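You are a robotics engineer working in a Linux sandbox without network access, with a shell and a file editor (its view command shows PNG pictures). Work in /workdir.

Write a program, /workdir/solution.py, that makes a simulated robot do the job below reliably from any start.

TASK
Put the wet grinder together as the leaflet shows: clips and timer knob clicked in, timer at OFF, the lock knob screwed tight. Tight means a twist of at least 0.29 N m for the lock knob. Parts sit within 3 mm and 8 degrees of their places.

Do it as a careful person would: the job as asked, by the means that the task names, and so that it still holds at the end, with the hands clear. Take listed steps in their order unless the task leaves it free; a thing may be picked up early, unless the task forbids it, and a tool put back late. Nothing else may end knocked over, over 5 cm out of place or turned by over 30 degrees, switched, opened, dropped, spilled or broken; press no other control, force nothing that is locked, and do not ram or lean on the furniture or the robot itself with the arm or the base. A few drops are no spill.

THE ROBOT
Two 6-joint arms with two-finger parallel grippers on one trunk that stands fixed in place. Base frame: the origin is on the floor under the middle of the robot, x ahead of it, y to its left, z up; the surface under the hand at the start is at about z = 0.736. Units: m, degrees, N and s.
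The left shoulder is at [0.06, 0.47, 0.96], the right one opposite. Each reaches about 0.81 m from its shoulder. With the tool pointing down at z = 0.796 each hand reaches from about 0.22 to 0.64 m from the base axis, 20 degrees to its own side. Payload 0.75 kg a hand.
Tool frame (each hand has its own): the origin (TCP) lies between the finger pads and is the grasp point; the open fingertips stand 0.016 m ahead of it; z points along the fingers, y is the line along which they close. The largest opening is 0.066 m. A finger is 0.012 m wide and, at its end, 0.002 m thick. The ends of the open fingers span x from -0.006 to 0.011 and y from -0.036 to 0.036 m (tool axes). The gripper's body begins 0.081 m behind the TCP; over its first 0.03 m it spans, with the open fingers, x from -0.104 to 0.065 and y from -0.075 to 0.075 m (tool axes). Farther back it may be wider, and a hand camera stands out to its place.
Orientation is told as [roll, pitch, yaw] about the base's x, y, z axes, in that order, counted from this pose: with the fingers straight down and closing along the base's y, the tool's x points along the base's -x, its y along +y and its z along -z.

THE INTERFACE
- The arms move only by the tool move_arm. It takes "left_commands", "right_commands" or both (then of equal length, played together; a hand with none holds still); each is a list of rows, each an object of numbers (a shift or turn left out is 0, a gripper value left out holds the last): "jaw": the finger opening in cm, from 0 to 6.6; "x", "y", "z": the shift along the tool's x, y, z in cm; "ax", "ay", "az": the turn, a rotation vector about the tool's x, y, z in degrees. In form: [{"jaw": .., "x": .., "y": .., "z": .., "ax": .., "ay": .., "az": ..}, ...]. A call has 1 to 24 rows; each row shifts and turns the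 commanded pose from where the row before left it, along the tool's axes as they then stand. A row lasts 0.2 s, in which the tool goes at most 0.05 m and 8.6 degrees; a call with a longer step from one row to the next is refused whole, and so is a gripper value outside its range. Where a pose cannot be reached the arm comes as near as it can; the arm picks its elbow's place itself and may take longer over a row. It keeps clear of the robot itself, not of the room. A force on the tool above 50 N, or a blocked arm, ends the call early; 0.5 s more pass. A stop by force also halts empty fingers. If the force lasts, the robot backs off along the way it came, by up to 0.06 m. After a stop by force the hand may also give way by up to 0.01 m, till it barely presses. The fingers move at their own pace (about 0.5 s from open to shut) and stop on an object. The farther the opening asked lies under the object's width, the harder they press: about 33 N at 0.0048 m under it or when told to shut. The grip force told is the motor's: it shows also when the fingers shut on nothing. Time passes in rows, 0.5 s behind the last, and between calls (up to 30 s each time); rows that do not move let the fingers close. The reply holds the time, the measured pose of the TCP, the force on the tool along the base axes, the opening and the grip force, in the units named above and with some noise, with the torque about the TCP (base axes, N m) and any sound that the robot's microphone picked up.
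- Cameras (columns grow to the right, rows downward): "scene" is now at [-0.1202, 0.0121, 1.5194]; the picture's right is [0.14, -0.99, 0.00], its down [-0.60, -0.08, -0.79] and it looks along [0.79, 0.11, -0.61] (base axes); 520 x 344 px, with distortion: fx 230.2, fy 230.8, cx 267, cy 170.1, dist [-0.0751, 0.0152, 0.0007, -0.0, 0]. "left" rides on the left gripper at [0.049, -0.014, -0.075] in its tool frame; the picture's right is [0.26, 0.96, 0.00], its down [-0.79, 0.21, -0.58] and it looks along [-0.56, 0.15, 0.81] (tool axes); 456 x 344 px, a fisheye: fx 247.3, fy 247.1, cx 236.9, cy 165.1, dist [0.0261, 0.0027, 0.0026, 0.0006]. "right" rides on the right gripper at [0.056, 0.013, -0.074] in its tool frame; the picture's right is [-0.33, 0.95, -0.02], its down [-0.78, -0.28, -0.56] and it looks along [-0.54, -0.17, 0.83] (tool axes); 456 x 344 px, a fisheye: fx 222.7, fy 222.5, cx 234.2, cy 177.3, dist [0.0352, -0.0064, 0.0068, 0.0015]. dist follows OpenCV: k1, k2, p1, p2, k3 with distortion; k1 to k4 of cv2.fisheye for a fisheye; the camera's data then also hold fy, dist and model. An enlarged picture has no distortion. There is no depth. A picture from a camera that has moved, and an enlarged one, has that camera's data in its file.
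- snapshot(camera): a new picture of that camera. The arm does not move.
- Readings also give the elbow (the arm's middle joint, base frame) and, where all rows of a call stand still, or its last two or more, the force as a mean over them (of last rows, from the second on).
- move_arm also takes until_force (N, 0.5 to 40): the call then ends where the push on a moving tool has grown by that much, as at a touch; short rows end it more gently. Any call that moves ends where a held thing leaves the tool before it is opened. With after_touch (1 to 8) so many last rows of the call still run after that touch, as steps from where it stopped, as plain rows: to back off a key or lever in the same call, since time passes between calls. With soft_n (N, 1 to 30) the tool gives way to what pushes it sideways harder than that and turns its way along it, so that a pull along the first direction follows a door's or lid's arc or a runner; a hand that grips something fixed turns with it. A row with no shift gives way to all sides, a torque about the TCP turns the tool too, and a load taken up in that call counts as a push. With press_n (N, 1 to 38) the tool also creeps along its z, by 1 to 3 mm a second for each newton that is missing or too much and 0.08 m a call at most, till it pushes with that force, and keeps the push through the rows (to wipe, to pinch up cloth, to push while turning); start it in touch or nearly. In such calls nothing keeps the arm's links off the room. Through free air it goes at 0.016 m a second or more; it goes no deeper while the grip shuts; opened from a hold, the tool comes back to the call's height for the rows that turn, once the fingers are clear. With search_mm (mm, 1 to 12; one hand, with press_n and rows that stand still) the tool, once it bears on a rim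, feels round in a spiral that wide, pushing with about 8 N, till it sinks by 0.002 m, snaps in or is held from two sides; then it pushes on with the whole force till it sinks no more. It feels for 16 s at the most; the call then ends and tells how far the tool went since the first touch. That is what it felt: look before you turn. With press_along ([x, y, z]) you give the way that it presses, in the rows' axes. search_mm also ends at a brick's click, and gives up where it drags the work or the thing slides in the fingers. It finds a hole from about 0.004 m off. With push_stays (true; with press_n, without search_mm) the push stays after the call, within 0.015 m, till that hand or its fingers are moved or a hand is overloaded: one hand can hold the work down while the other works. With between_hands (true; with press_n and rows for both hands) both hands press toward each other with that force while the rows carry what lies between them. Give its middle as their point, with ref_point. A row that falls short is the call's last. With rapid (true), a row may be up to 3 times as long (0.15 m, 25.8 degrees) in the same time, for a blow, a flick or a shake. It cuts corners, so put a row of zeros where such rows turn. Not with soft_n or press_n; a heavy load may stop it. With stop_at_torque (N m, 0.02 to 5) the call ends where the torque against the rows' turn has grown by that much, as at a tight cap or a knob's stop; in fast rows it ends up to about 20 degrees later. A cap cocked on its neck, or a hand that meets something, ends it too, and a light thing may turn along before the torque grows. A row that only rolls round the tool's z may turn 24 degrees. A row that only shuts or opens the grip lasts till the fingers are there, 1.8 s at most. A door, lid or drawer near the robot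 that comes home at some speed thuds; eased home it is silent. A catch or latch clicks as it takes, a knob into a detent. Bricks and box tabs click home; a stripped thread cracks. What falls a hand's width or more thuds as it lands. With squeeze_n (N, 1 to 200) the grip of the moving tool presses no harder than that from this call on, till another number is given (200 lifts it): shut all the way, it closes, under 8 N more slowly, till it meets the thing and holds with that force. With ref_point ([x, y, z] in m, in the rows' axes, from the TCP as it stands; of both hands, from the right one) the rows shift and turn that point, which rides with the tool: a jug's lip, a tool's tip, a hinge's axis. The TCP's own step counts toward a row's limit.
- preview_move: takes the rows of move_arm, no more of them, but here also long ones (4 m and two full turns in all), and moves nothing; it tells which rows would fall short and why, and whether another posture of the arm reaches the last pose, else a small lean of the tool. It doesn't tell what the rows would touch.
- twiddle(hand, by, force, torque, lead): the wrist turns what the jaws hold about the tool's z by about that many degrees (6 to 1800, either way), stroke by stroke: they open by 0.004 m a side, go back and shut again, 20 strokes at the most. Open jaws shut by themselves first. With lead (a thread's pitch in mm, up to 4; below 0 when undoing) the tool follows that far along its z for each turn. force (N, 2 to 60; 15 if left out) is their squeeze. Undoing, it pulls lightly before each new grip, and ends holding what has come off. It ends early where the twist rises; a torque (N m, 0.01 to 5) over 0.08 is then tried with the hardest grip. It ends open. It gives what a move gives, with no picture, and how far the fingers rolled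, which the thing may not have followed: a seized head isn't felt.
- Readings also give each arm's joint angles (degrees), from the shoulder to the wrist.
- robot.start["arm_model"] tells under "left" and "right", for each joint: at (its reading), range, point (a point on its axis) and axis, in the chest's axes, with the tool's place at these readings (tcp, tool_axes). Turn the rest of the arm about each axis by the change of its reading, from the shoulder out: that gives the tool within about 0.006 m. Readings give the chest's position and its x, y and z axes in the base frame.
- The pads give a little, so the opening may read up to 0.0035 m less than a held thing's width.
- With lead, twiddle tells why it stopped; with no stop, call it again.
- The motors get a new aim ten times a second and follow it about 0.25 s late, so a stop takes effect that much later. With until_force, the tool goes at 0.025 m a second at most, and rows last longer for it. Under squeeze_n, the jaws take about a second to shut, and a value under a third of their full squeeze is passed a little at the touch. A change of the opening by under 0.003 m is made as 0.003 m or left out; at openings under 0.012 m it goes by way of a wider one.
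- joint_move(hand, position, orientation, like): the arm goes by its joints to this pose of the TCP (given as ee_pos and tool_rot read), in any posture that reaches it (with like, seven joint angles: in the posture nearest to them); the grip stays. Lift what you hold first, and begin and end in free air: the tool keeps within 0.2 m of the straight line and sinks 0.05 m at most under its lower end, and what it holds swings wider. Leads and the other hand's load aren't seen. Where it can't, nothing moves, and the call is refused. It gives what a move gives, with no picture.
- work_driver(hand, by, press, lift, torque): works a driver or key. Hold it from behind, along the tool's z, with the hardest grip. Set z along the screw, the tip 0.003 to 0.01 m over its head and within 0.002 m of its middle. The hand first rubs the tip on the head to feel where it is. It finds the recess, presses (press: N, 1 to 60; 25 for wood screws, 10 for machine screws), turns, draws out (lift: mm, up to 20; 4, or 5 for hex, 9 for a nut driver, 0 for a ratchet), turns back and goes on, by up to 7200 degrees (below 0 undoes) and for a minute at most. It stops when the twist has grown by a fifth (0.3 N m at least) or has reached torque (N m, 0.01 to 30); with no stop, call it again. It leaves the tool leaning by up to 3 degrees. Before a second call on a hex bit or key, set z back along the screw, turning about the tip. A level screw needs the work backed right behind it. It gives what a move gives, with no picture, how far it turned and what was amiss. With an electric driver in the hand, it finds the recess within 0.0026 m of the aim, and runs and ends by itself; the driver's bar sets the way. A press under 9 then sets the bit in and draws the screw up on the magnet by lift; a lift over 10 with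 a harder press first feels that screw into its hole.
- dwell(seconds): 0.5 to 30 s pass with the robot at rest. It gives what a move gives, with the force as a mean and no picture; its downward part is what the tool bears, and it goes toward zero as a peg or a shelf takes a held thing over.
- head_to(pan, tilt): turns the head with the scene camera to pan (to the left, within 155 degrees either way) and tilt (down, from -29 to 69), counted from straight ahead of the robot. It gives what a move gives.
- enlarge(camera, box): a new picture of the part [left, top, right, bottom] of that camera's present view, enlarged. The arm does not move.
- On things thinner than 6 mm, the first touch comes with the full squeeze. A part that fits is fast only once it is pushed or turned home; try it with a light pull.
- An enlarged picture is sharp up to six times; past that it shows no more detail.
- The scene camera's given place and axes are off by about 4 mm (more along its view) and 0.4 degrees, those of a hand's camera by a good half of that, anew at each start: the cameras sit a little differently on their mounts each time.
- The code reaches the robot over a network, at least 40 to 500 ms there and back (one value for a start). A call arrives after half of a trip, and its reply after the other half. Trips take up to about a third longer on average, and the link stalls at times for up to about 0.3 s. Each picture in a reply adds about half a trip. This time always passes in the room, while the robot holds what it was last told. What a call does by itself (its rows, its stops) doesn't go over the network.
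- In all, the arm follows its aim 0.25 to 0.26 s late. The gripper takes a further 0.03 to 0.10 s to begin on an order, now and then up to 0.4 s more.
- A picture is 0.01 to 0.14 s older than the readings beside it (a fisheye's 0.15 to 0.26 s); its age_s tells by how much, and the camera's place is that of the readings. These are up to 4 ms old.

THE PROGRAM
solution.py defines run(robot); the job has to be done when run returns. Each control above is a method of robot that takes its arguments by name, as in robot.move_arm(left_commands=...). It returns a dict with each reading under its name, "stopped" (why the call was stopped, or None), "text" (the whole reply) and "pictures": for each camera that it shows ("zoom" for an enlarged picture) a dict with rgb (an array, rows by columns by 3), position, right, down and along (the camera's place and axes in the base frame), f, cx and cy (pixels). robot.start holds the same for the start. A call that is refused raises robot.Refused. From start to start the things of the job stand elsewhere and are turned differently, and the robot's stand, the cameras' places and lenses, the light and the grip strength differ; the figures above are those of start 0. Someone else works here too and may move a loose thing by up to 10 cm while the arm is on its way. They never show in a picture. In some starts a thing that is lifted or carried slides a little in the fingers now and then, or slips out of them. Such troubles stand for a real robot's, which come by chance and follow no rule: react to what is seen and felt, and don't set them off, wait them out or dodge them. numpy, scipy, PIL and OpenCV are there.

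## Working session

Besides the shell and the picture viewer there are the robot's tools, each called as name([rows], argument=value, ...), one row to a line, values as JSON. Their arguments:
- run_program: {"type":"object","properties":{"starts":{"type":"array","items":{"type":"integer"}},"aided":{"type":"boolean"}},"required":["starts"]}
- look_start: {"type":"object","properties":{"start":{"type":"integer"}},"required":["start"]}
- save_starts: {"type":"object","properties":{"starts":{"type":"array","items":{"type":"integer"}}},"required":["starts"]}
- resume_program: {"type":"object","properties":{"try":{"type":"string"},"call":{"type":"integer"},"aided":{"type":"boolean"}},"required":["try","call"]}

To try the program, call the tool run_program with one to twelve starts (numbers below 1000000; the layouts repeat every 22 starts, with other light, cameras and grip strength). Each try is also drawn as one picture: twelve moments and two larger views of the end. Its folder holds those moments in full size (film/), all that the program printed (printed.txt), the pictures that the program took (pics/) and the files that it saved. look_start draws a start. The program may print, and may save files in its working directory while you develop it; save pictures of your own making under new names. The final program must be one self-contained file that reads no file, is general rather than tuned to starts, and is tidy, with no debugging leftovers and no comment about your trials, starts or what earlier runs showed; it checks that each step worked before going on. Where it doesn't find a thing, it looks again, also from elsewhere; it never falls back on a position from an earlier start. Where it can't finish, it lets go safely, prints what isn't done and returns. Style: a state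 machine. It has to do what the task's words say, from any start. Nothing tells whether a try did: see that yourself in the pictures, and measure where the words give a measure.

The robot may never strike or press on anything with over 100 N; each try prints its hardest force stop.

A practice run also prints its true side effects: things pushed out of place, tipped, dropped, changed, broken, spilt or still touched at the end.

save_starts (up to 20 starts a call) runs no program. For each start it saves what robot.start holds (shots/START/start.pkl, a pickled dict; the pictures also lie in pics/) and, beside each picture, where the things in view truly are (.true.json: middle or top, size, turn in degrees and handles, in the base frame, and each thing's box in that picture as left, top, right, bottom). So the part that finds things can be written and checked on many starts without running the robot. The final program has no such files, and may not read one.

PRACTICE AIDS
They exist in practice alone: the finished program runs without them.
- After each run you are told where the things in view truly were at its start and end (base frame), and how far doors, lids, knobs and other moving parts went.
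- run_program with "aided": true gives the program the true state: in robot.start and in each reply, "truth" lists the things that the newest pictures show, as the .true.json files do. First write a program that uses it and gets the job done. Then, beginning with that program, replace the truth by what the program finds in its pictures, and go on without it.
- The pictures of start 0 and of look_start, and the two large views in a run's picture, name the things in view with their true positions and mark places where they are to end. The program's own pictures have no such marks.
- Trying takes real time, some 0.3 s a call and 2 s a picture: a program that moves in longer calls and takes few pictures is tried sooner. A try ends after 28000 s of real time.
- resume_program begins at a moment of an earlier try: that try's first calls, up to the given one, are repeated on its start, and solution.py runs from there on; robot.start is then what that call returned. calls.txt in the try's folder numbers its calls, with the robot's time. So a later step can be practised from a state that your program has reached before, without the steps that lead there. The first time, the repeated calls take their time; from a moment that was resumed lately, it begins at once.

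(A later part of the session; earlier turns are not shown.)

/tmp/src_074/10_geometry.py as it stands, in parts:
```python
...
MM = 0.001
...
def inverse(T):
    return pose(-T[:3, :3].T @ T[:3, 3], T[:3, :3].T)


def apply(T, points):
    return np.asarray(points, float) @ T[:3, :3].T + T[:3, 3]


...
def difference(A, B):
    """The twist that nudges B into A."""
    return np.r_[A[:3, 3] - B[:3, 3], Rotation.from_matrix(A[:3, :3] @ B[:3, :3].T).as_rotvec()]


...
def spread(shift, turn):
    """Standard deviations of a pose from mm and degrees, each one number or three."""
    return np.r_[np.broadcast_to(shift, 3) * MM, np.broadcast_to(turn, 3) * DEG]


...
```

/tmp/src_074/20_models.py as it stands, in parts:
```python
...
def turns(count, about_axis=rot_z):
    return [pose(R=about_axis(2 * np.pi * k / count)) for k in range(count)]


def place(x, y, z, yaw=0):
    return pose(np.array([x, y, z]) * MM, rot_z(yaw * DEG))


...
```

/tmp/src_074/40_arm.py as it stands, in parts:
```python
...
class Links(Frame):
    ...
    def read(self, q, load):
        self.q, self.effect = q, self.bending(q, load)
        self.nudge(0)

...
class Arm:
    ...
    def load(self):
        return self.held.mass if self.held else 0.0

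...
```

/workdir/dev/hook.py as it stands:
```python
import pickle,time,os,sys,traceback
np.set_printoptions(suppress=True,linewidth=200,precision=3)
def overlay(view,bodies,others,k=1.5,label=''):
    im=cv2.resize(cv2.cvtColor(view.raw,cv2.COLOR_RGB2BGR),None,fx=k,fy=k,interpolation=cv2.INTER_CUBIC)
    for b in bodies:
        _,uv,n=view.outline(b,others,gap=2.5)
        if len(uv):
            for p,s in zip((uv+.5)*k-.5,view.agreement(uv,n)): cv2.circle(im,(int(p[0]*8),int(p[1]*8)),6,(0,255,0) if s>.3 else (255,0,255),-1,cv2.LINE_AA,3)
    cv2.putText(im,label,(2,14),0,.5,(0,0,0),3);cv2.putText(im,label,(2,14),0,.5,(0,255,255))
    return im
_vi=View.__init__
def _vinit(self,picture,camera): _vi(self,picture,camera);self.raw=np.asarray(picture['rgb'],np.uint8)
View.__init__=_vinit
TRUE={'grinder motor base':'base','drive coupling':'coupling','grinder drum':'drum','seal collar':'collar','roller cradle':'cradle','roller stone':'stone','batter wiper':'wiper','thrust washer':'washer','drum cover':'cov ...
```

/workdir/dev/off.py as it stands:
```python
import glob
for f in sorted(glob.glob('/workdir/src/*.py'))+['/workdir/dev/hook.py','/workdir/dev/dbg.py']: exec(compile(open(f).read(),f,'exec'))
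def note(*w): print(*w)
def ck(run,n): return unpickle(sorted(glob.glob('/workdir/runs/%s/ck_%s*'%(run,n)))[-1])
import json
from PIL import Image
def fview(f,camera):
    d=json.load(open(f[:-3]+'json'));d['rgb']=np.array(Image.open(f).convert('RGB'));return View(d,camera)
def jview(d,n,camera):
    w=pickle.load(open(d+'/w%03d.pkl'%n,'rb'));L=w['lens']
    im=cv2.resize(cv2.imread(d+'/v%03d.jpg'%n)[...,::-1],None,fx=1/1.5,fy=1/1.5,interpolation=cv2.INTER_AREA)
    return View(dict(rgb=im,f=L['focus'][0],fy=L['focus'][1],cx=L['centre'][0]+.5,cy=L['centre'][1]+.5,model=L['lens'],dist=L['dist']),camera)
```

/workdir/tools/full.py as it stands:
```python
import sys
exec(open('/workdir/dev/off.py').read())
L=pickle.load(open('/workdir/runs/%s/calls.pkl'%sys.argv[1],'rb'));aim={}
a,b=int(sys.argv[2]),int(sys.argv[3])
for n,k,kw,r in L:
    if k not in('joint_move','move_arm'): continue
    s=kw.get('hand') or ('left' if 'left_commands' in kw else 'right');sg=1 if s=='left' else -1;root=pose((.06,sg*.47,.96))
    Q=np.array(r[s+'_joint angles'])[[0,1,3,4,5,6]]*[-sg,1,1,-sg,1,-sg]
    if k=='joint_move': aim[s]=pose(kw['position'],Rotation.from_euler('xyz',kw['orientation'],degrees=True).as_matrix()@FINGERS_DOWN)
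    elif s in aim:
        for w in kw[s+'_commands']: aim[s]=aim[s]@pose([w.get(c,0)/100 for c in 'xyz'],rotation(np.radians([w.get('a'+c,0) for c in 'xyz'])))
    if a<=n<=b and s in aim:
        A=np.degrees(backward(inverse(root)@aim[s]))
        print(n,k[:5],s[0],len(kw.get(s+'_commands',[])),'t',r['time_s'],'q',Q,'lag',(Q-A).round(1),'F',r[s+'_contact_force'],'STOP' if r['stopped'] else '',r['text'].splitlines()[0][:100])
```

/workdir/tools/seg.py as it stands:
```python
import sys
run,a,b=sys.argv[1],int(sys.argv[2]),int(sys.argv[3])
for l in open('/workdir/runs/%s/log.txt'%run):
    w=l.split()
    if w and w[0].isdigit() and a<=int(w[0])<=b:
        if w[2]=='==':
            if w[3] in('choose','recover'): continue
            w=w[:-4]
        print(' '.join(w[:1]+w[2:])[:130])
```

View /tmp/m.jpg

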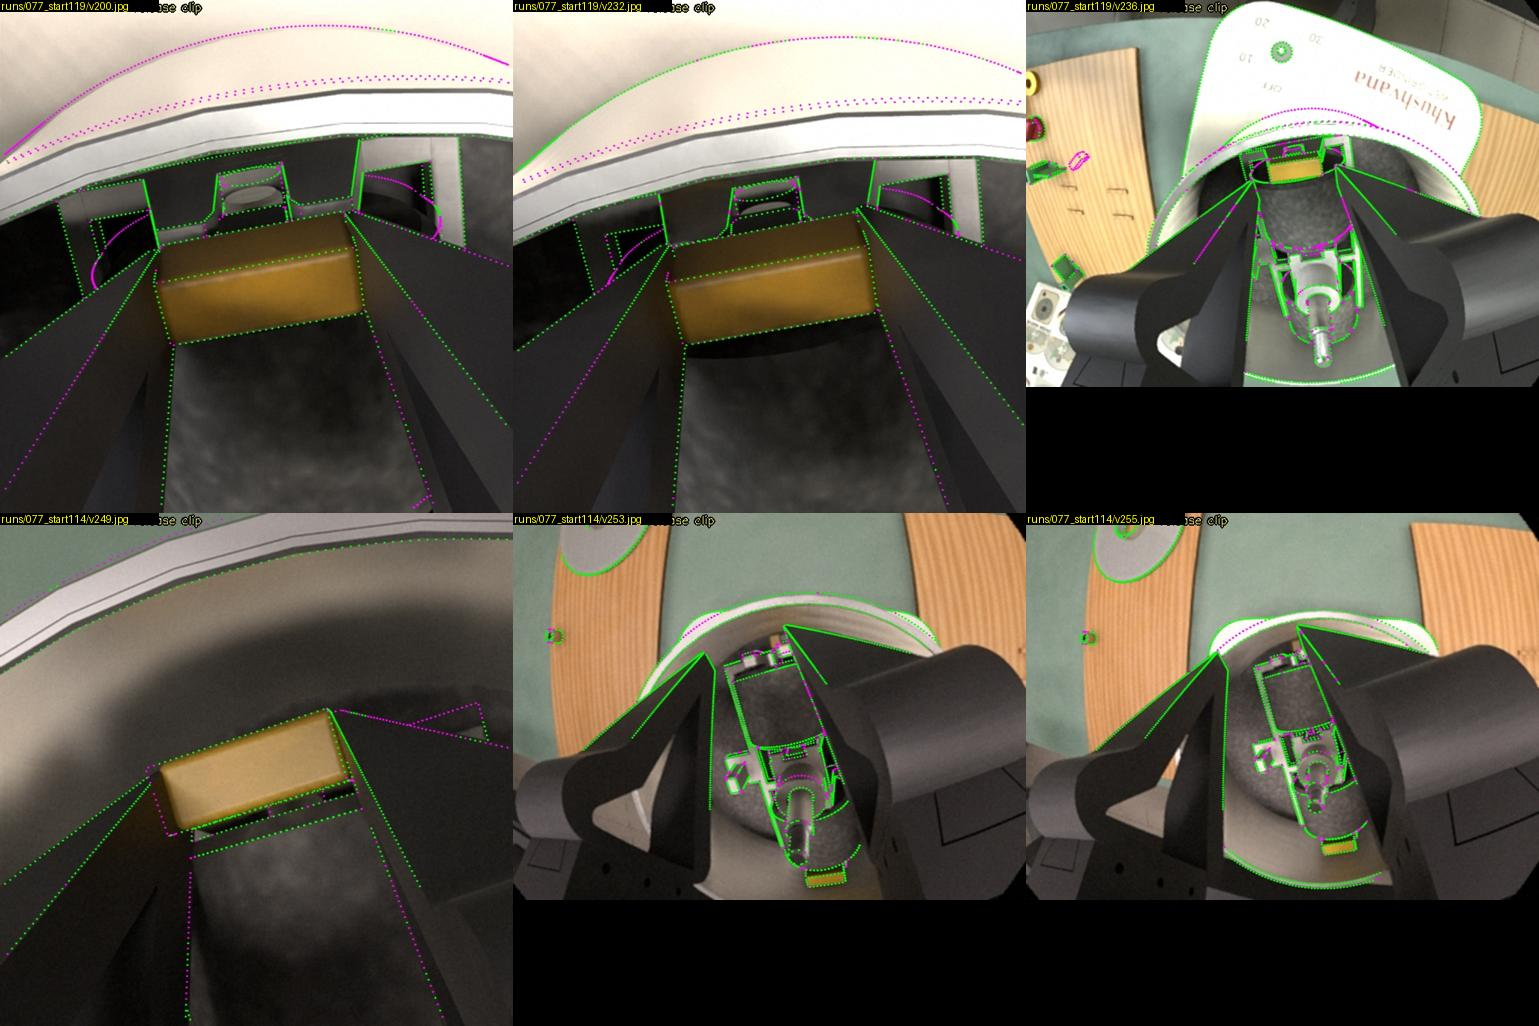

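```bash
cd /workdir && cat src/40_arm.py
```

```text
# ---------------------------------------------------------------- the arms

class Trouble(Exception):
    """A step did not work."""


UPPER_ARM = np.array([0.05955, 0, 0.3])
FOREARM, WRIST = 0.3, 0.1997
LOWEST = np.array([-150, -100, 26, -165, 11, -170]) * DEG  # the wrist stays bent: straight, it may flip
HIGHEST = np.array([150, 68, 150, 165, 122, 170]) * DEG
STIFFNESS = np.array([2.6, 4.6, 4.6, 4.6, 4.6, 4.6]) / DEG  # N m per radian
GENTLE = np.array([1.2, 0.65, 1.0, 3.0, 2.0, 3.0]) * DEG  # the joints' steps per row under a heavy load
SLIGHT, LIGHT, HEAVY = 0.05, 0.2, 0.75  # kg
FAR_OUT = 58 * DEG  # beyond this angle the shoulder lifts little more than the arm itself
FINGERS_DOWN = np.diag([-1.0, 1.0, -1.0])


def tool_pose(p, heading, tilt):
    return pose(p, rot_z(heading) @ rot_y(np.pi - tilt))


def forward(q):
    """The tool's pose from the shoulder, and the twists that the joints give it."""
    waist = rot_z(q[0])
    elbow = waist @ rot_y(q[1]) @ UPPER_ARM
    forearm = waist @ rot_y(q[1] + q[2]) @ rot_z(q[3])
    wrist = elbow + FOREARM * forearm[:, 2]
    R = forearm @ rot_y(q[4]) @ rot_z(q[5])
    p = wrist + WRIST * R[:, 2]
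    axes = np.array([UP, waist[:, 1], waist[:, 1], forearm[:, 2], forearm[:, 1], R[:, 2]])
    pivots = np.array([0 * p, 0 * p, elbow, wrist, wrist, wrist])
    return pose(p, R), np.vstack([np.cross(axes, p - pivots).T, axes.T])


def backward(T):
    """Joint angles for any number of tool poses from the shoulder."""
    x, y, z = np.moveaxis(T[..., :3, 3] - WRIST * T[..., :3, 2], -1, 0)
    upper, kink = np.linalg.norm(UPPER_ARM), np.arctan2(UPPER_ARM[0], UPPER_ARM[2])
    bend = np.arccos(np.clip((x * x + y * y + z * z - upper ** 2 - FOREARM ** 2) / (2 * upper * FOREARM), -1, 1))
    q1, q3 = np.arctan2(y, x), bend + kink
    q2 = np.arctan2(np.hypot(x, y), z) - np.arctan2(FOREARM * np.sin(bend), upper + FOREARM * np.cos(bend)) - kink
    c1, s1, c3, s3 = (f(a)[..., None] for a in (q1, q2 + q3) for f in (np.cos, np.sin))
    out, side, up = c1 * T[..., 0, :] + s1 * T[..., 1, :], c1 * T[..., 1, :] - s1 * T[..., 0, :], T[..., 2, :]
    under, along = c3 * out - s3 * up, s3 * out + c3 * up
    q4, q6 = np.arctan2(side[..., 2], under[..., 2]), np.arctan2(along[..., 1], -along[..., 0])
    return np.stack([q1, q2, q3, q4, np.arccos(np.clip(along[..., 2], -1, 1)), q6], -1)


def leeway(q):
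    """How far the nearest joint is from the end of its range."""
    return np.minimum(q - LOWEST, HIGHEST - q).min(-1)


def sag(q, way, load):
    """How far the soft joints come to rest from their aim after moving the given way."""
    weight = 6.1 * np.sin(q[1] + 11.2 * DEG) + 3.7 * np.sin(q[1] + q[2]) + 0.2
    moment = -load * forward(q)[1][2]
    give = np.array([0, 0.175 * weight + 0.15, 0.33, 0, 0.03, 0]) + moment * [0, 2.33, 1.75, 3, 3, 3]
    friction = np.array([0.15, 0.085 * weight + 0.55 + 0.72 * moment[1], 0.43, 0.15, 0.22, 0.22])
    return (give - way * friction) * DEG


def eased(count):
    """Shares of a way for so many rows, slower at both ends."""
    pace = np.minimum(np.minimum(np.arange(count), np.arange(count)[::-1]) + 1, 2.5)
    return np.cumsum(pace) / pace.sum()


class Links(Frame):
    """The arm from shoulder to tool. Its unknowns are the joints' offsets and their give under load."""
    size = 9

    def __init__(self, parent):
        super().__init__(parent=parent)
        self.errors = np.zeros(self.size)
        self.read(np.zeros(6), 0.0)

    @staticmethod
    def bending(q, load):
        """What each unknown adds to the joint angles."""
        levers = -forward(q)[1][2]
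        torque = 9.8 * load * levers + [0, 14, 11, 0, 3.5, 0] * levers - [0, 6, 4, 0, 0, 0]
        return np.c_[np.eye(6), np.diag(torque)[:, [1, 2, 4]]]

    def read(self, q, load):
        self.q, self.effect = q, self.bending(q, load)
        self.nudge(0)

    def basis(self):
        return self.twists

    def nudge(self, change):
        self.errors = self.errors + change
        self.T, twists = forward(self.q + self.effect @ self.errors)
        self.twists = twists @ self.effect


class Arm:
    """One arm: where its hand truly is, and moves that allow for its soft joints."""

    def __init__(self, robot, side, belief):
        self.robot, self.side, self.belief = robot, side, belief
        self.sign = 1 if side == "left" else -1
        self.root = pose((0.06, self.sign * 0.47, 0.96))
        self.shoulder, self.tool, self.hand, self.grip, self.camera = (Frame() for _ in range(5))
        self.links = Links(self.shoulder)
        mount = inverse(self.told_pose(robot.start)) @ camera_pose(robot.start["pictures"][side])
        belief.put(self.shoulder, None, self.root, spread(2.5, 0.2))
        belief.loosen(self.links, np.array([1.0, 1.0, 1.0, 2.0, 2.0, 2.0, 0.1, 0.1, 0.4]) * DEG)
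        belief.put(self.tool, self.links, np.eye(4), spread(1.5, (0.7, 0.7, 2.0)))
        belief.put(self.hand, self.tool, np.eye(4), spread(0.5, 0.12))
        belief.put(self.grip, self.hand, pose(FINGERTIP), spread(0, 0))
        belief.put(self.camera, self.hand, mount, spread(2.3, 0.23))
        self.fingers = [Body(FINGERS[s], parent=self.hand) for s in (-1, 1)]
        self.palm = Body(palm_shape(mount[:3, 3]), parent=self.hand)
        self.held = None
        self.spent = False  # whether the shoulder may be too weak to lift what is held
        self.snapped = False  # whether the last sound of a push fit was that of going home
        self.aim = None  # the pose that the robot was last told, while that is known exactly
        self.bias = np.zeros((3, 6))  # what the joints sag beyond the rule, by their way: none, up, down
        self.take(robot.start)

    # readings

    def told_pose(self, reply):
        R = Rotation.from_euler("xyz", reply[self.side + "_tool_rot"], degrees=True).as_matrix()
        return pose(reply[self.side + "_ee_pos"], R @ FINGERS_DOWN)

    @property
    def load(self):
        return self.held.mass if self.held else 0.0

    @property
    def stretched(self):
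        """Below this angle of the elbow, it strains the arm when shoulder and elbow work against each other."""
        return (55 + 12 * self.load if self.load > LIGHT else 52) * DEG

    def take(self, reply):
        q = np.radians(reply[self.side + "_joint angles"])[[0, 1, 3, 4, 5, 6]]
        q[[0, 3, 5]] *= -self.sign
        T, twists = forward(q)
        scaled = twists / spread(1, 1)[:, None]
        miss = difference(self.told_pose(reply), self.root @ T) / spread(1, 1)
        self.q = q + np.linalg.solve(scaled.T @ scaled + np.eye(6) / DEG ** 2, scaled.T @ miss)
        keep = np.exp(-np.abs(self.q - self.links.q).max() / (15 * DEG))
        self.links.read(self.q, self.load)
        self.hand.T = nudged(np.eye(4), keep * difference(self.hand.T, np.eye(4)))
        self.belief.loosen(self.hand, spread(0.6, 0.15) * (1 + self.load) * np.sqrt(1 - keep ** 2), keep)
        self.reply, self.width = reply, reply[self.side + "_gripper_width"]
        self.force, self.torque = np.array(reply[self.side + "_contact_force"]), np.array(reply[self.side + "_moment"])
        for finger, s in zip(self.fingers, (-1, 1)):
            finger.T = pose((0, s * self.width / 2, 0))

    def joints(self, poses):
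        """The joint readings at which the hand truly has these poses."""
        T = inverse(self.shoulder.T) @ poses @ inverse(self.tool.T @ self.hand.T)
        q = backward(T)
        return q - (self.links.bending(q, self.load) if q.ndim == 1 else self.links.effect) @ self.links.errors

    def pose_at(self, q):
        return self.shoulder.T @ forward(q + self.links.effect @ self.links.errors)[0] @ self.tool.T @ self.hand.T

    def tip(self, T):
        """Where the fingertips are, or what they hold, when the hand has a pose."""
        return apply(T, self.held.seen_from(self.hand)[:3, 3] if self.held else FINGERTIP)

    def leaning(self, point, angle):
        """The turn about a point that leans a hand toward the shoulder."""
        return about(point, rotation(angle * unit(np.cross(point - self.root[:3, 3], UP))))

    def leaned(self, T, elbow=LOWEST[2], shoulder=np.inf):
        """The pose, leaned about its tip as far as the arm's length demands."""
        lean = self.leaning(self.tip(T), 0.3 * DEG)
        for _ in range(100):
            q = self.joints(T)
            if q[2] > elbow and (q[1] < min(shoulder, HIGHEST[1]) or q[2] > self.stretched):
                break
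            T = lean @ T
        return T

    def above(self, T, height):
        """The pose raised, and leaned so far that the shoulder goes up with a stretched elbow; if spent, no higher than it is."""
        shoulder = self.joints(T)[1] - 0.5 * height if height > MM else np.inf
        if self.held and self.spent:
            return self.spared(self.leaned(shifted(T, height * UP), 28 * DEG, max(shoulder, self.q[1])), 5 * height)
        return self.leaned(shifted(T, height * UP), 28 * DEG, shoulder)

    def spared(self, T, more=0.0):
        """The pose, leaned outward a little about a weighty load so that the shoulder need not lift it."""
        lean = self.leaning(self.tip(T), -0.1 * DEG)
        for _ in range(int(10 + 30 * self.load + 10 * more / DEG) * (self.load > LIGHT)):
            q = self.joints(T)
            if q[1] > self.q[1] or q[2] < 28 * DEG:
                break
            T = lean @ T
        return T

    def swayed(self, T, shift):
        """The pose with its tip shifted by the wrist alone."""
        wrist = apply(T, -WRIST * UP)
        lever = self.tip(T) - wrist
        return about(wrist, rotation(np.cross(lever, shift) / (lever @ lever))) @ T

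    # commands

    def jump(self, q):
        """Goes to a posture by a move that tells the robot its aim anew."""
        aim = self.root @ forward(q)[0]
        angles = Rotation.from_matrix(aim[:3, :3] @ FINGERS_DOWN).as_euler("xyz", degrees=True)
        self.aim, like = None, np.degrees(np.insert(q * [-self.sign, 1, 1, -self.sign, 1, -self.sign], 2, 0))
        self.take(self.robot.joint_move(hand=self.side, position=aim[:3, 3].tolist(), orientation=angles.tolist(),
                                        like=like.tolist()))
        self.check_stop()
        self.aim = aim

    def check_stop(self):
        if self.reply["stopped"] or "out of reach" in self.reply["text"]:
            raise Trouble(f"the {self.side} arm was stopped: {self.reply['stopped'] or 'out of reach'}")

    def rows_to(self, aim, least):
        twist = difference(aim, self.aim)
        count = int(max(np.linalg.norm(twist[:3]) / 0.049, np.linalg.norm(twist[3:]) / (8.5 * DEG), least)) + 1
        rows = []
        for _ in range(count):
            step = self.aim[:3, :3].T @ twist.reshape(2, 3).T / count
            rows.append(dict(zip(("x", "y", "z", "ax", "ay", "az"), np.r_[step[:, 0] * 100, step[:, 1] / DEG].tolist())))
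            self.aim = nudged(self.aim, twist / count)
        return rows

    def send(self, rows, **how):
        aim, self.aim = self.aim, None
        for k in range(0, len(rows), 24):
            self.take(self.robot.move_arm(**{self.side + "_commands": rows[k:k + 24]}, **how))
            for sound in re.findall(r"\b(snap|pop)\b", self.reply["text"].partition("heard")[2]):
                self.snapped = sound == "snap"
            self.check_stop()
        self.aim = aim

    def aim_for(self, q, way, force=0.0):
        torque = np.broadcast_to(force, 3) @ forward(q)[1][:3]
        return q - sag(q, way, self.load) - self.bias[way, range(6)] + (torque + 0.16 * way * np.abs(torque)) / STIFFNESS

    def follow(self, postures, force=0.0, jaw=None, jaw_row=0, free=True, gentle=False, **how):
        """Goes through joint postures, one for each row, pushing with a force on top of carrying the load.

        Where the way was free, the miss at its end corrects later moves.
        """
        rows, last, way = [], self.q, np.zeros(6, int)
        if self.aim is None:
            self.jump(self.aim_for(last, way))
        for q, push in zip(postures, np.broadcast_to(force, (len(postures), 3))):
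            slight = max(0.08, 0.1 * np.abs(q - last)[1:3].max() / DEG)
            moving = np.abs(q - last) > np.array([0.03, slight, slight, 0.15, 0.1, 0.2]) * DEG
            least = np.abs((q - last) / GENTLE).max() * (gentle or self.load > (SLIGHT if q[1] > FAR_OUT else HEAVY))
            way, last = np.where(moving, np.sign(q - last).astype(int), way), np.where(moving, q, last)
            if moving[1] != moving[2] and q[2] < self.stretched - 5 * DEG:
                way[1:3] = way[1 + moving[2]]
            rows += self.rows_to(self.root @ forward(self.aim_for(q, way, push))[0], least)
        if jaw is not None:
            rows[jaw_row]["jaw"] = float(np.clip(jaw * 100, 0, 6.6))
        self.send(rows, **how)
        if free:
            miss = self.q - postures[-1]
            self.bias += 0.25 * np.clip(miss, -0.6 * DEG, 0.6 * DEG) * np.where(np.array([0, 1, -1])[:, None] == way, 1, 0.4)
            if abs(miss[1]) > 0.7 * DEG:  # after a stall, the robot may drop its aim without saying so
                self.aim = None
            if self.load < LIGHT and np.linalg.norm(forward(self.q)[1][:3] @ miss) > 35 * MM:
                self.aim = None
                raise Trouble(f"the {self.side} hand has not got to its goal")

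    def line(self, goal, step):
        """Postures along the straight way of the hand to a pose."""
        twist = difference(goal, self.hand.world)
        count = int(max(np.linalg.norm(twist[:3]) / step, np.linalg.norm(twist[3:]) / (6 * DEG)) + 1.9)
        return np.array([self.joints(nudged(self.hand.world, share * twist)) for share in eased(count)])

    def slide(self, goal, step=12 * MM, **how):
        self.trace(self.line(goal, step), **how)

    def trace(self, postures, **how):
        if leeway(postures).min() < -3 * DEG or np.abs(np.diff(np.vstack([self.q, postures]), axis=0)).max() > 1.5:
            raise Trouble(f"the {self.side} arm does not reach that far")
        self.follow(postures, **how)

    def push(self, postures, force, **how):
        """Moves in touch with something; a stop by force or torque only ends the move."""
        try:
            self.trace(postures, force=force, free=False, **how)
        except Trouble as trouble:
            note(str(trouble)[:80])
            if self.aim is not None:
                raise

    def relax(self):
        self.push(np.array([self.q] * 2), 0)

    def set_jaw(self, width, **how):
        """Moves the fingers alone; what became of that shows in their opening."""
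        with contextlib.suppress(Trouble):
            self.send([{"jaw": float(np.clip(width * 100, 0, 6.6))}], **how)

    def cloud(self, width):
        """Points on the hand at an opening, and the room that each needs."""
        points = np.vstack([FINGERS[s].cloud(5 * MM) + [0, s * width / 2, 0] for s in (-1, 1)]
                           + [self.palm.shape.cloud(11 * MM)])
        return points, MM + 0.1 * (FINGERTIP[2] - points[:, 2])
```

```bash
cd /workdir && cat > /tmp/cl.py <<'E'
exec(open('/workdir/dev/off.py').read())
import re,os
rows=[]
for d in sorted(glob.glob('/workdir/runs/0[67]*_start*')):
    if int(os.path.basename(d)[:3])<60 or not os.path.exists(d+'/log.txt') or not os.path.exists(d+'/calls.pkl'): continue
    L=open(d+'/log.txt').read().splitlines()
    calls={c[0]:c for c in pickle.load(open(d+'/calls.pkl','rb'))}
    for i,l in enumerate(L):
        if '== release clip' in l:
            n=int(l.split()[0])
            seat=next((x for x in L[i+1:i+14] if 'seated clip' in x or 'TROUBLE' in x),'')
            if not os.path.exists(d+'/w%03d.pkl'%(n+2)): 
                print(os.path.basename(d),n,'no look',seat[:60]);continue
            w=pickle.load(open(d+'/w%03d.pkl'%(n+2),'rb'))
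            cr=[b for b in w['bodies'] if b[1]=='cradle'][0][2]
            cl=[b for b in w['bodies'] if b[1]=='clip' and b[3]=='grip' and np.linalg.norm(b[2][:3,3]-w['hand'][:3,3])<.06]
            if not cl: continue
            cl=cl[0][2];s=w['scale']
            best=None
            for T in (place(73*s,0,26.4*s),place(-73*s,0,26.4*s,180)):
                for A in turns(2):
                    rel=inverse(cr@T)@cl@A
                    dd=difference(rel,np.eye(4))
                    if best is None or np.linalg.norm(dd*[10,10,10,1,1,1])<best[0]: best=(np.linalg.norm(dd*[10,10,10,1,1,1]),dd,cr@T,rel)
            head=apply(best[3],np.array([0,0,.0172]))/MM
            side=w['side']
            p=lambda k:np.array(calls[k][3][side+'_ee_pos'])
            R=best[2][:3,:3]
            try: mv=(R.T@(p(n+3)-p(n))/MM).round(1),(R.T@(p(n+4)-p(n))/MM).round(1)
            except Exception: mv=None
            print(os.path.basename(d),n,(best[1]/spread(1,1)).round(1),'hx %.1f'%head[0],*mv,' '.join(seat.split()[4:])[:42])
E
python /tmp/cl.py
```

```text
060_start46 206 no look 210 416s seated clip True [0.9, 0.2, 2.2, -0.1, 0.2, 2.3]
060_start46 253 no look 257 506s seated clip True [0.8, -0.1, 0.2, -0.0, 0.1, 3.1]
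060_start47 223 no look 227 486s seated clip True [-0.3, -0.6, 1.4, -0.2, 0.0, 0.4]
060_start47 287 no look 291 616s seated clip True [0.9, -0.4, 1.5, -0.0, -0.0, 2.5]
060_start52 251 no look 255 567s seated clip True [-0.335, -0.325, 0.095, -0.181, -0
060_start52 451 no look 455 912s seated clip True [-1.0, 0.3, -0.2, 0.4, 1.5, 1.1]
060_start59 258 no look 262 572s seated clip True [-0.5, -0.2, 0.0, -0.3, 0.3, -1.1]
060_start59 304 no look 308 658s seated clip True [0.5, 0.1, 2.7, -0.2, 0.1, 0.3]
060_start64 239 no look 243 485s seated clip True [-1.4, 0.8, 1.1, 0.1, -0.8, 0.1]
060_start64 310 no look 314 622s seated clip True [1.1, -0.2, 3.0, -0.1, -0.0, -0.4]
065_start66 236 no look 240 544s seated clip True [0.6, -0.4, 0.1, -0.1, -1.1, 3.2]
065_start66 295 no look 299 668s seated clip True [0.701, -0.781, 0.172, -0.041, -0.
065_start67 225 no look 229 460s seated clip True [-0.3, 0.1, 1.1, -0.1, -0.1, -4.0]
065_start67 282 no look 286 563s seated clip True [-0.4, -1.2, 2.4, 0.3, -0.1, 0.5]
065_start70 225 no look 229 489s seated clip True [0.9, -0.3, 1.6, 0.2, 0.1, 0.1]
065_start70 264 no look 268 553s seated clip True [0.3, 0.2, 1.3, 0.3, -0.1, 2.6]
065_start71 202 no look 206 428s seated clip True [-0.3, 0.9, 0.6, 0.1, -0.4, -0.5]
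065_start71 239 no look 243 511s seated clip True [0.3, 0.1, 1.9, -0.2, 0.1, 1.0]
065_start72 208 no look 212 415s seated clip True [1.7, -0.2, 0.0, 0.1, 0.4, -3.7]
065_start72 266 no look 270 521s seated clip True [-0.8, -0.8, 0.9, -0.2, 0.8, 2.7]
065_start73 217 no look 221 423s seated clip True [-0.4, -0.1, 1.4, 0.5, 0.6, 0.2]
065_start73 247 no look 251 470s seated clip True [-1.0, 0.8, 0.1, 0.1, -0.3, -0.0]
071_start75 188 [-0.5 -0.5  0.9 -0.7 -1.9  0.5] hx -1.1 [-0.1 -0.3  1.5] [-0.6 -0.8  3.3] True [1.4, 0.1, 0.9, -0.1, -0.5, -3.1]
071_start75 216 [-0.9  1.   2.2 -0.4 -1.9  0. ] hx -1.5 [-0.4  0.3  0.8] [-0.8  0.9  1.2] True [0.9, -0.4, 2.2, -0.1, 0.0, 0.1]
071_start76 201 [-2.   0.   1.4  0.3 -3.4 -0.4] hx -3.0 [-0.6 -0.1  0.2] [-0.8 -0.2 -0.1] True [1.0, -0.3, 1.5, -0.0, -0.0, -1.9]
071_start76 244 [-2.4  0.1 -0.4  0.2 -2.8 -0.8] hx -3.2 [ 0.1 -0.2  0.5] [ 0.1 -0.2  0.5] False [1.0, 0.1, 0.2, -0.2, 0.3, 4.0]
071_start77 241 [-0.5  0.4  2.2 -0.  -3.4  0.7] hx -1.5 [ 0.   0.  -0.1] [-0.   0.1 -0.1] True [-0.7, -0.2, 2.2, 0.3, -0.4, 0.1]
071_start77 298 no look 302 605s seated clip True [-1.2, -0.4, 0.1, -0.1, -0.4, 0.2]
071_start78 195 [-0.5 -0.8  1.5 -0.4 -3.4 -0.6] hx -1.6 [-0.1  0.5  0.4] [-0.8  0.2 -0.4] True [-0.6, -0.5, 1.6, -0.2, -0.2, -0.4]
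071_start78 245 [ 0.4  0.8 -0.2 -0.4 -2.   0.7] hx -0.2 [-0.8  0.7  1.4] [-0.4  0.3  1.8] True [-0.9, -0.8, 0.1, -0.2, -0.0, -0.0]
071_start79 200 [-1.1 -0.7 -0.3 -0.2 -2.4 -0.2] hx -1.8 [-0.1 -0.4 -0.1] [-0.1 -0.4 -0. ] True [0.7, 0.2, 0.1, 0.1, 0.0, -0.9]
071_start79 294 [-1.6  0.3  2.1  0.3 -2.   0.1] hx -2.2 [ 0.2 -0.2 -0.2] [-0.1 -0.1 -0.3] True [-0.8, 0.8, 2.2, 0.1, -0.1, 0.9]
071_start80 236 [ 0.8  0.8  0.9  0.4 -5.4  0.1] hx -0.8 [ 0.3  0.3 -0.2] [-0.1 -0.1  1.6] True [0.6, 0.6, 0.8, 0.2, -1.5, -0.4]
071_start80 276 no look 280 557s seated clip True [-0.315, -0.123, -0.064, 0.027, 0.
073_start82 232 [ 0.6 -0.3  3.  -0.3 -3.3 -0.8] hx -0.4 [-0.3  0.2 -0.1] [-0.2  1.2 -0.5] True [-0.2, 0.5, 3.0, 0.1, 0.4, 0.7]
073_start82 287 no look 291 582s seated clip True [-1.1, 0.7, 0.1, 0.2, -0.5, 0.2]
073_start83 254 [ 0.6  0.5 -0.9 -0.2 -2.7  1.3] hx -0.2 [ 0.5 -0.2 -0.3] [ 0.6 -0.6  0.1] True [0.732, 0.592, -0.017, 0.241, -0.297,
073_start83 307 [-0.8 -1.2 -0.2  0.3 -5.  -0. ] hx -2.3 [ 0.2 -0.1 -0. ] [-0.2 -0.1 -0.3] True [0.7, 1.1, 0.2, -0.0, 0.0, -0.8]
073_start87 204 [-0.2 -1.1 -0.8 -0.3 -3.8  0.7] hx -1.4 [-0.1 -0.1  0. ] [-0.5 -0.5 -0.8] True [-0.1, -0.0, 0.2, 0.3, -0.5, 2.5]
073_start87 249 [-1.4 -0.7 -2.  -0.1  2.6  0. ] hx -0.6 [-0.4  0.   0.4] [-0.7  0.1  0.3] True [0.4, -0.2, 0.1, 0.0, 1.1, 0.5]
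073_start95 308 no look 312 637s seated clip True [-0.6, -0.1, 2.0, 0.2, -0.1, 0.8]
073_start95 334 [-0.5  0.4 -0.9  0.7 -5.9 -0.1] hx -2.3 [ 0.3 -0.3  1.2] [0.2 0.1 1.2] True [-0.4, 0.1, 0.3, 0.2, -0.6, 2.9]
074_start106 195 no look 199 431s seated clip True [1.0, 0.7, -0.1, 0.3, 0.3, -0.4]
074_start106 214 no look 218 469s seated clip True [0.669, -0.399, 0.513, -0.154, -0.
074_start107 344 [-0.6 -1.4 -0.5 -0.2 -2.7 -2. ] hx -1.4 [-0.2  0.3  0.5] [-0.2  0.3  0.5] True [1.3, 0.0, 0.2, -0.3, 0.6, -1.1]
074_start84 241 [ 0.1  0.  -3.7  0.1 -4.7 -0.3] hx -1.3 [-0.2 -0.1  0.1] [-0.2 -0.1  0.4] True [0.837, 0.001, 0.03, 0.04, 0.479, -0.
074_start84 272 [ 1.9  0.   1.4 -0.6 -2.8 -0.2] hx 1.1 [-0.1  0.6  1.6] [-0.5  0.4  1.8] True [-1.8, -0.4, 1.5, 0.1, -0.2, -1.4]
074_start85 210 no look 214 450s seated clip True [0.4, -0.5, 0.1, -0.2, -1.1, -0.0]
074_start85 247 [-1.2 -0.7 -1.2  0.  -5.1 -1. ] hx -2.7 [-0.4 -0.2 -0.4] [-0.3 -0.1 -0.3] True [-0.268, 0.018, 0.132, -0.031, 0.056,
074_start86 277 [ 0.3 -1.8  0.3 -0.4 -2.6 -0.6] hx -0.5 [ 0.1 -0.6  2.4] [ 0.5 -0.6  3.1] True [-0.3, -2.9, 0.5, 0.4, -0.3, 0.9]
074_start86 373 [-1.   0.5 -1.6  0.1 -4.  -0.6] hx -2.2 [-0.7  0.7  1.7] [-1.2  0.6  4.6] True [0.868, -0.788, 0.145, 0.292, -0.071,
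074_start98 225 [-1.3 -1.3 -0.4 -0.3 -0.1  0.4] hx -1.3 [ 0.3  0.1 -0. ] [ 0.2 -0.   0. ] True [0.3, -0.2, 0.2, -0.1, 0.2, -3.0]
074_start98 313 [-2.2 -0.7 -0.5  0.4 -3.  -1.2] hx -3.1 [-0.3 -0.7  0.2] [-0.3 -0.7  0.2] True [-0.1, 0.2, 0.0, -0.1, -0.0, -1.9]
076_start108 249 [-1.9  0.3 -1.2  0.3 -3.5  0.4] hx -2.9 [-0.  -0.1 -0. ] [ 0.1 -0.1  0. ] True [1.6, -0.4, 0.2, -0.3, -0.3, 4.7]
076_start108 307 no look 311 564s seated clip True [1.0, 1.0, 0.0, 0.6, 0.1, 1.1]
076_start109 212 [-2.1 -0.9  1.2  0.2 -3.7 -0.1] hx -3.2 [ 0.4 -0.1 -0.2] [ 0.4 -0.5 -0.9] True [1.0, 0.1, 1.4, 0.2, -0.3, 3.3]
076_start109 260 [-1.5 -1.5  2.2  0.1 -3.3 -1. ] hx -2.5 [ 0.2 -0.7  1.6] [ 0.3 -2.   3.8] True [-1.2, -1.6, 2.3, -0.1, 0.0, -0.5]
076_start110 228 [-1.4 -0.7  0.6 -1.3 -4.   0.1] hx -2.6 [ 0.1 -0.2  0.3] [-0.1 -0.1  0.1] True [-0.7, 0.3, 0.7, 0.2, 0.4, 4.9]
076_start110 280 [ 0.4 -1.1 -0.  -0.7 -3.3  0.1] hx -0.6 [-0.  -0.4  0.2] [-0.1 -0.3  0.2] True [-0.2, -0.0, 0.0, -0.2, -0.2, 2.9]
076_start111 225 [ 0.2  0.3 -1.   0.2 -2.9  0.5] hx -0.7 [ 0.1 -0.1 -0. ] [-0.   0.4  1.3] True [-0.7, 1.0, 0.1, 0.2, -0.2, 1.3]
076_start111 284 [-0.5 -0.2 -0.  -0.6 -3.2  0.6] hx -1.5 [-0.1 -0.  -0. ] [ 0.1 -0.1  0.2] True [1.3, -0.8, 0.1, 0.0, 0.2, 1.0]
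076_start112 207 [-0.5  1.1  2.6  0.1 -3.4  0.9] hx -1.6 [-0.4 -0.6  0.1] [-0.9 -1.1 -0.2] True [-0.7, 0.8, 2.7, 0.2, 0.0, 1.9]
076_start112 240 [-2.2  0.2 -1.4  0.  -3.6  0.2] hx -3.3 [0. 0. 0.] [0. 0. 0.] True [0.18, -0.741, 0.08, 0.185, 0.315, -0
076_start113 220 no look 227 473s seated clip True [1.5, -0.4, 0.3, 0.3, -0.0, 4.6]
076_start113 345 [-0.8  1.1  1.6 -0.2 -3.8  2.2] hx -2.0 [ 0.3 -0.8  3.8] [ 0.7 -1.1  4.5] True [-0.7, -0.1, 1.7, 0.1, -0.5, 2.1]
077_start114 202 [ 0.9  0.4 -2.3  0.3 -3.4 -0.5] hx -0.1 [-0.7 -0.3  2.3] [-0.7 -0.6  3.2] True [0.736, 0.312, 0.208, -0.048, 0.157, 
077_start114 247 [-0.3  0.5  0.5  0.3 -3.7 -0.3] hx -1.4 [ 0.8  0.6 -0. ] [1.6 1.5 0.8] False [3.9, -10.9, 0.1, -4.9, 3.3, 1.1]
077_start116 210 [-0.1 -1.   2.3  0.7 -1.9 -0.6] hx -0.6 [0.2 0.2 1.3] [0.4 0.  3.3] True [0.0, 0.1, 2.3, 0.2, -0.0, -0.6]
077_start117 189 [-0.6  0.1  0.4 -0.  -4.   0.6] hx -1.8 [-0.2  0.3  0.6] [ 0.1  0.2 -0.4] True [0.5, 0.6, 0.7, 0.1, 0.4, 3.8]
077_start117 235 no look 239 443s seated clip True [0.519, -0.248, 0.066, -0.198, -0.
077_start118 255 [ 1.4  1.   0.2 -0.4 -3.1  0.3] hx 0.5 [0.1 0.1 0.2] [-0.1  0.3  0.1] True [2.1, -0.1, 0.3, 0.0, -0.2, -3.9]
077_start118 326 [ 0.6 -0.9  0.5  0.2 -4.3 -0.6] hx -0.7 [ 0.3 -0.2  0.2] [-0.5 -0.9 -0.3] True [-1.9, 0.6, 0.4, 0.1, 1.1, 0.1]
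077_start119 198 [-1.8  0.3  2.  -0.  -5.1  1. ] hx -3.4 [-0.7 -0.6  2.6] [-1.1 -0.9  5.2] False [-0.7, 0.0, 2.3, 0.2, -0.0, 0.1]
077_start119 230 [-0.5  0.2 -0.   0.4 -4.3  0.8] hx -1.8 [0.1 0.1 0.3] [ 0.4  0.2 -1. ] True [-0.9, 0.0, 0.2, -0.3, 0.0, -1.5]
077_start120 201 [-0.4 -0.3  1.5 -1.  -3.3  0.3] hx -1.4 [ 0.1 -0.1 -0.1] [-0.  -0.2 -0.6] True [0.1, -0.3, 1.5, -0.1, -1.1, 1.1]
077_start120 255 [ 0.4 -0.   2.3 -0.8 -3.6  0.3] hx -0.7 [-0.3  0.2  0.2] [-0.2  0.2  0.2] True [0.9, 0.3, 2.2, 0.0, 1.3, -3.6]
```

```bash
cd /workdir && python tools/full.py 077_start114 243 254; python tools/seg.py 071_start76 240 262; grep -n "GAP\|HOVER =" src/60_planner.py | head
```

```text
243 move_ r 2 t 508.2 q [  55.3   48.1   46.9  -20.    57.2 -141. ] lag [ 0.2  0.6  0.7 -0.1  0.3  0.2] F [-12.9, -17.4, -0.4]  time_s: 508.2
244 move_ r 2 t 509.3 q [  55.2   48.1   47.1  -20.1   56.9 -141.2] lag [ 0.1  1.9  0.1 -0.1  0.1  0.1] F [13.1, 18.6, 4.1]  time_s: 509.3
245 move_ r 6 t 511.2 q [  55.2   48.8   49.3  -21.    53.7 -139.7] lag [ 0.1  0.2 -0.7 -0.1  0.  -0.1] F [7.2, 13.2, 11.8]  time_s: 511.2
246 move_ r 5 t 512.9 q [  55.3   48.4   49.9  -21.2   53.8 -139.5] lag [-0.1  3.  -0.7 -0.3  0.3  0.1] F [18.7, 27.5, 0.9]  time_s: 512.9
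247 move_ r 4 t 514.4 q [  55.3   48.1   50.5  -21.2   53.5 -139.5] lag [-0.2  2.7 -0.2 -0.3 -0.   0.1] F [3.0, 4.9, -4.3]  time_s: 514.4
250 move_ r 2 t 517.0 q [  55.3   48.1   50.6  -21.1   53.1 -139.5] lag [-0.   1.8  0.5 -0.  -0.4 -0. ] F [12.8, 20.3, 2.7]  time_s: 517.0
251 move_ r 1 t 519.2 q [  55.3   48.1   50.6  -21.1   52.7 -139.4] lag [ 0.   1.7  0.4 -0.1 -0.4  0. ] F [9.1, 12.5, 3.3]  time_s: 519.2
252 move_ r 4 t 520.8 q [  55.3   47.4   45.4  -19.6   58.4 -141.8] lag [-0.   3.4  0.4 -0.1 -0.1  0.1] F [-0.3, -1.1, -8.7]  time_s: 520.8
254 move_ r 4 t 523.6 q [  55.4   46.3   41.4  -18.8   62.2 -143.3] lag [-0.3  3.3  0.5  0.1 -0.2  0. ] F [-2.1, -3.9, -8.6]  time_s: 523.6
240 look 5 base:0.92/25 crad:0.74/116 ston:0.21/100 clip:0.88/136
240 align [0.4, -0.2, 0.5, 1.1, 0.2, 0.1] [-0.4, 0.1, 0.3, 0.8, -6.1, 0.1]
242 == insert clip
243 insert 0 [-0.8, 0.2, -2.2] [-2.5, -3.6, 6.5]
244 snug 1 3.3 [1.6, -3.0, -0.8] [5.9, 6.9, -5.0]
244 == release clip
245 look 7 base:0.79/148 crad:0.63/464 ston:0.28/127 clip:0.84/60
246 look 4 drum:0.36/88 crad:0.35/206 clip:0.88/135
250 look 7 base:0.81/206 crad:0.61/411 clip:0.72/43
252 look 7 base:0.80/166 crad:0.59/496 ston:0.38/154 clip:0.74/29
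252 seated clip False [1.0, 0.1, 0.2, -0.2, 0.3, 4.0]
252 == find clip
255 look 6 base:0.78/178 crad:0.50/247 ston:0.37/79
257 look 1 clip:0.82/123
257 in seat clip 0.824 0.802 0.032
257 == click clip
261 SOUND ['heard: snap']
262 press 14 [0.7, 0.7, -4.0] [9.4, 16.5, 18.8]
5:PICK_GAP, RELEASE_GAP = 14 * MM, 7 * MM  # how much wider than a part the fingers open
6:HOVER = 35 * MM
142:            self.fouling[arm, part.kind] = np.array([crowding(arm, part.world @ T, width - gap + PICK_GAP, [part], 2.5 * MM)
173:            take[arm] = self.options(arm, part, part.world, PICK_GAP, HOVER, 0 * own, [(3, 0, arm.leaning(part.at, 12 * DEG))], higher)
175:            options = self.options(arm, part, part.seat.world, RELEASE_GAP, part.entry + 7 * MM, own, self.spins(part), lower[arm])
186:                down = [self.options(arm, part, where, RELEASE_GAP, HOVER, take[arm].cost.min(1) + detour, (), lower[arm])
188:                up = [self.options(arm, part, where, PICK_GAP, HOVER, seat[arm], (), self.shoulder_ranges(arm, part, where[:3, 3])[0])
230:        return Options(arm, arm.held, where, arm.hand.seen_from(arm.held)[None], [arm.width + RELEASE_GAP], np.zeros(1),
307:            options = self.options(arm, base, base.world, 2 * PICK_GAP, HOVER, own)
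370:            options = self.options(arm, part, part.world, PICK_GAP, 0, np.array([hold.cost for hold in part.kind.holds]))
```

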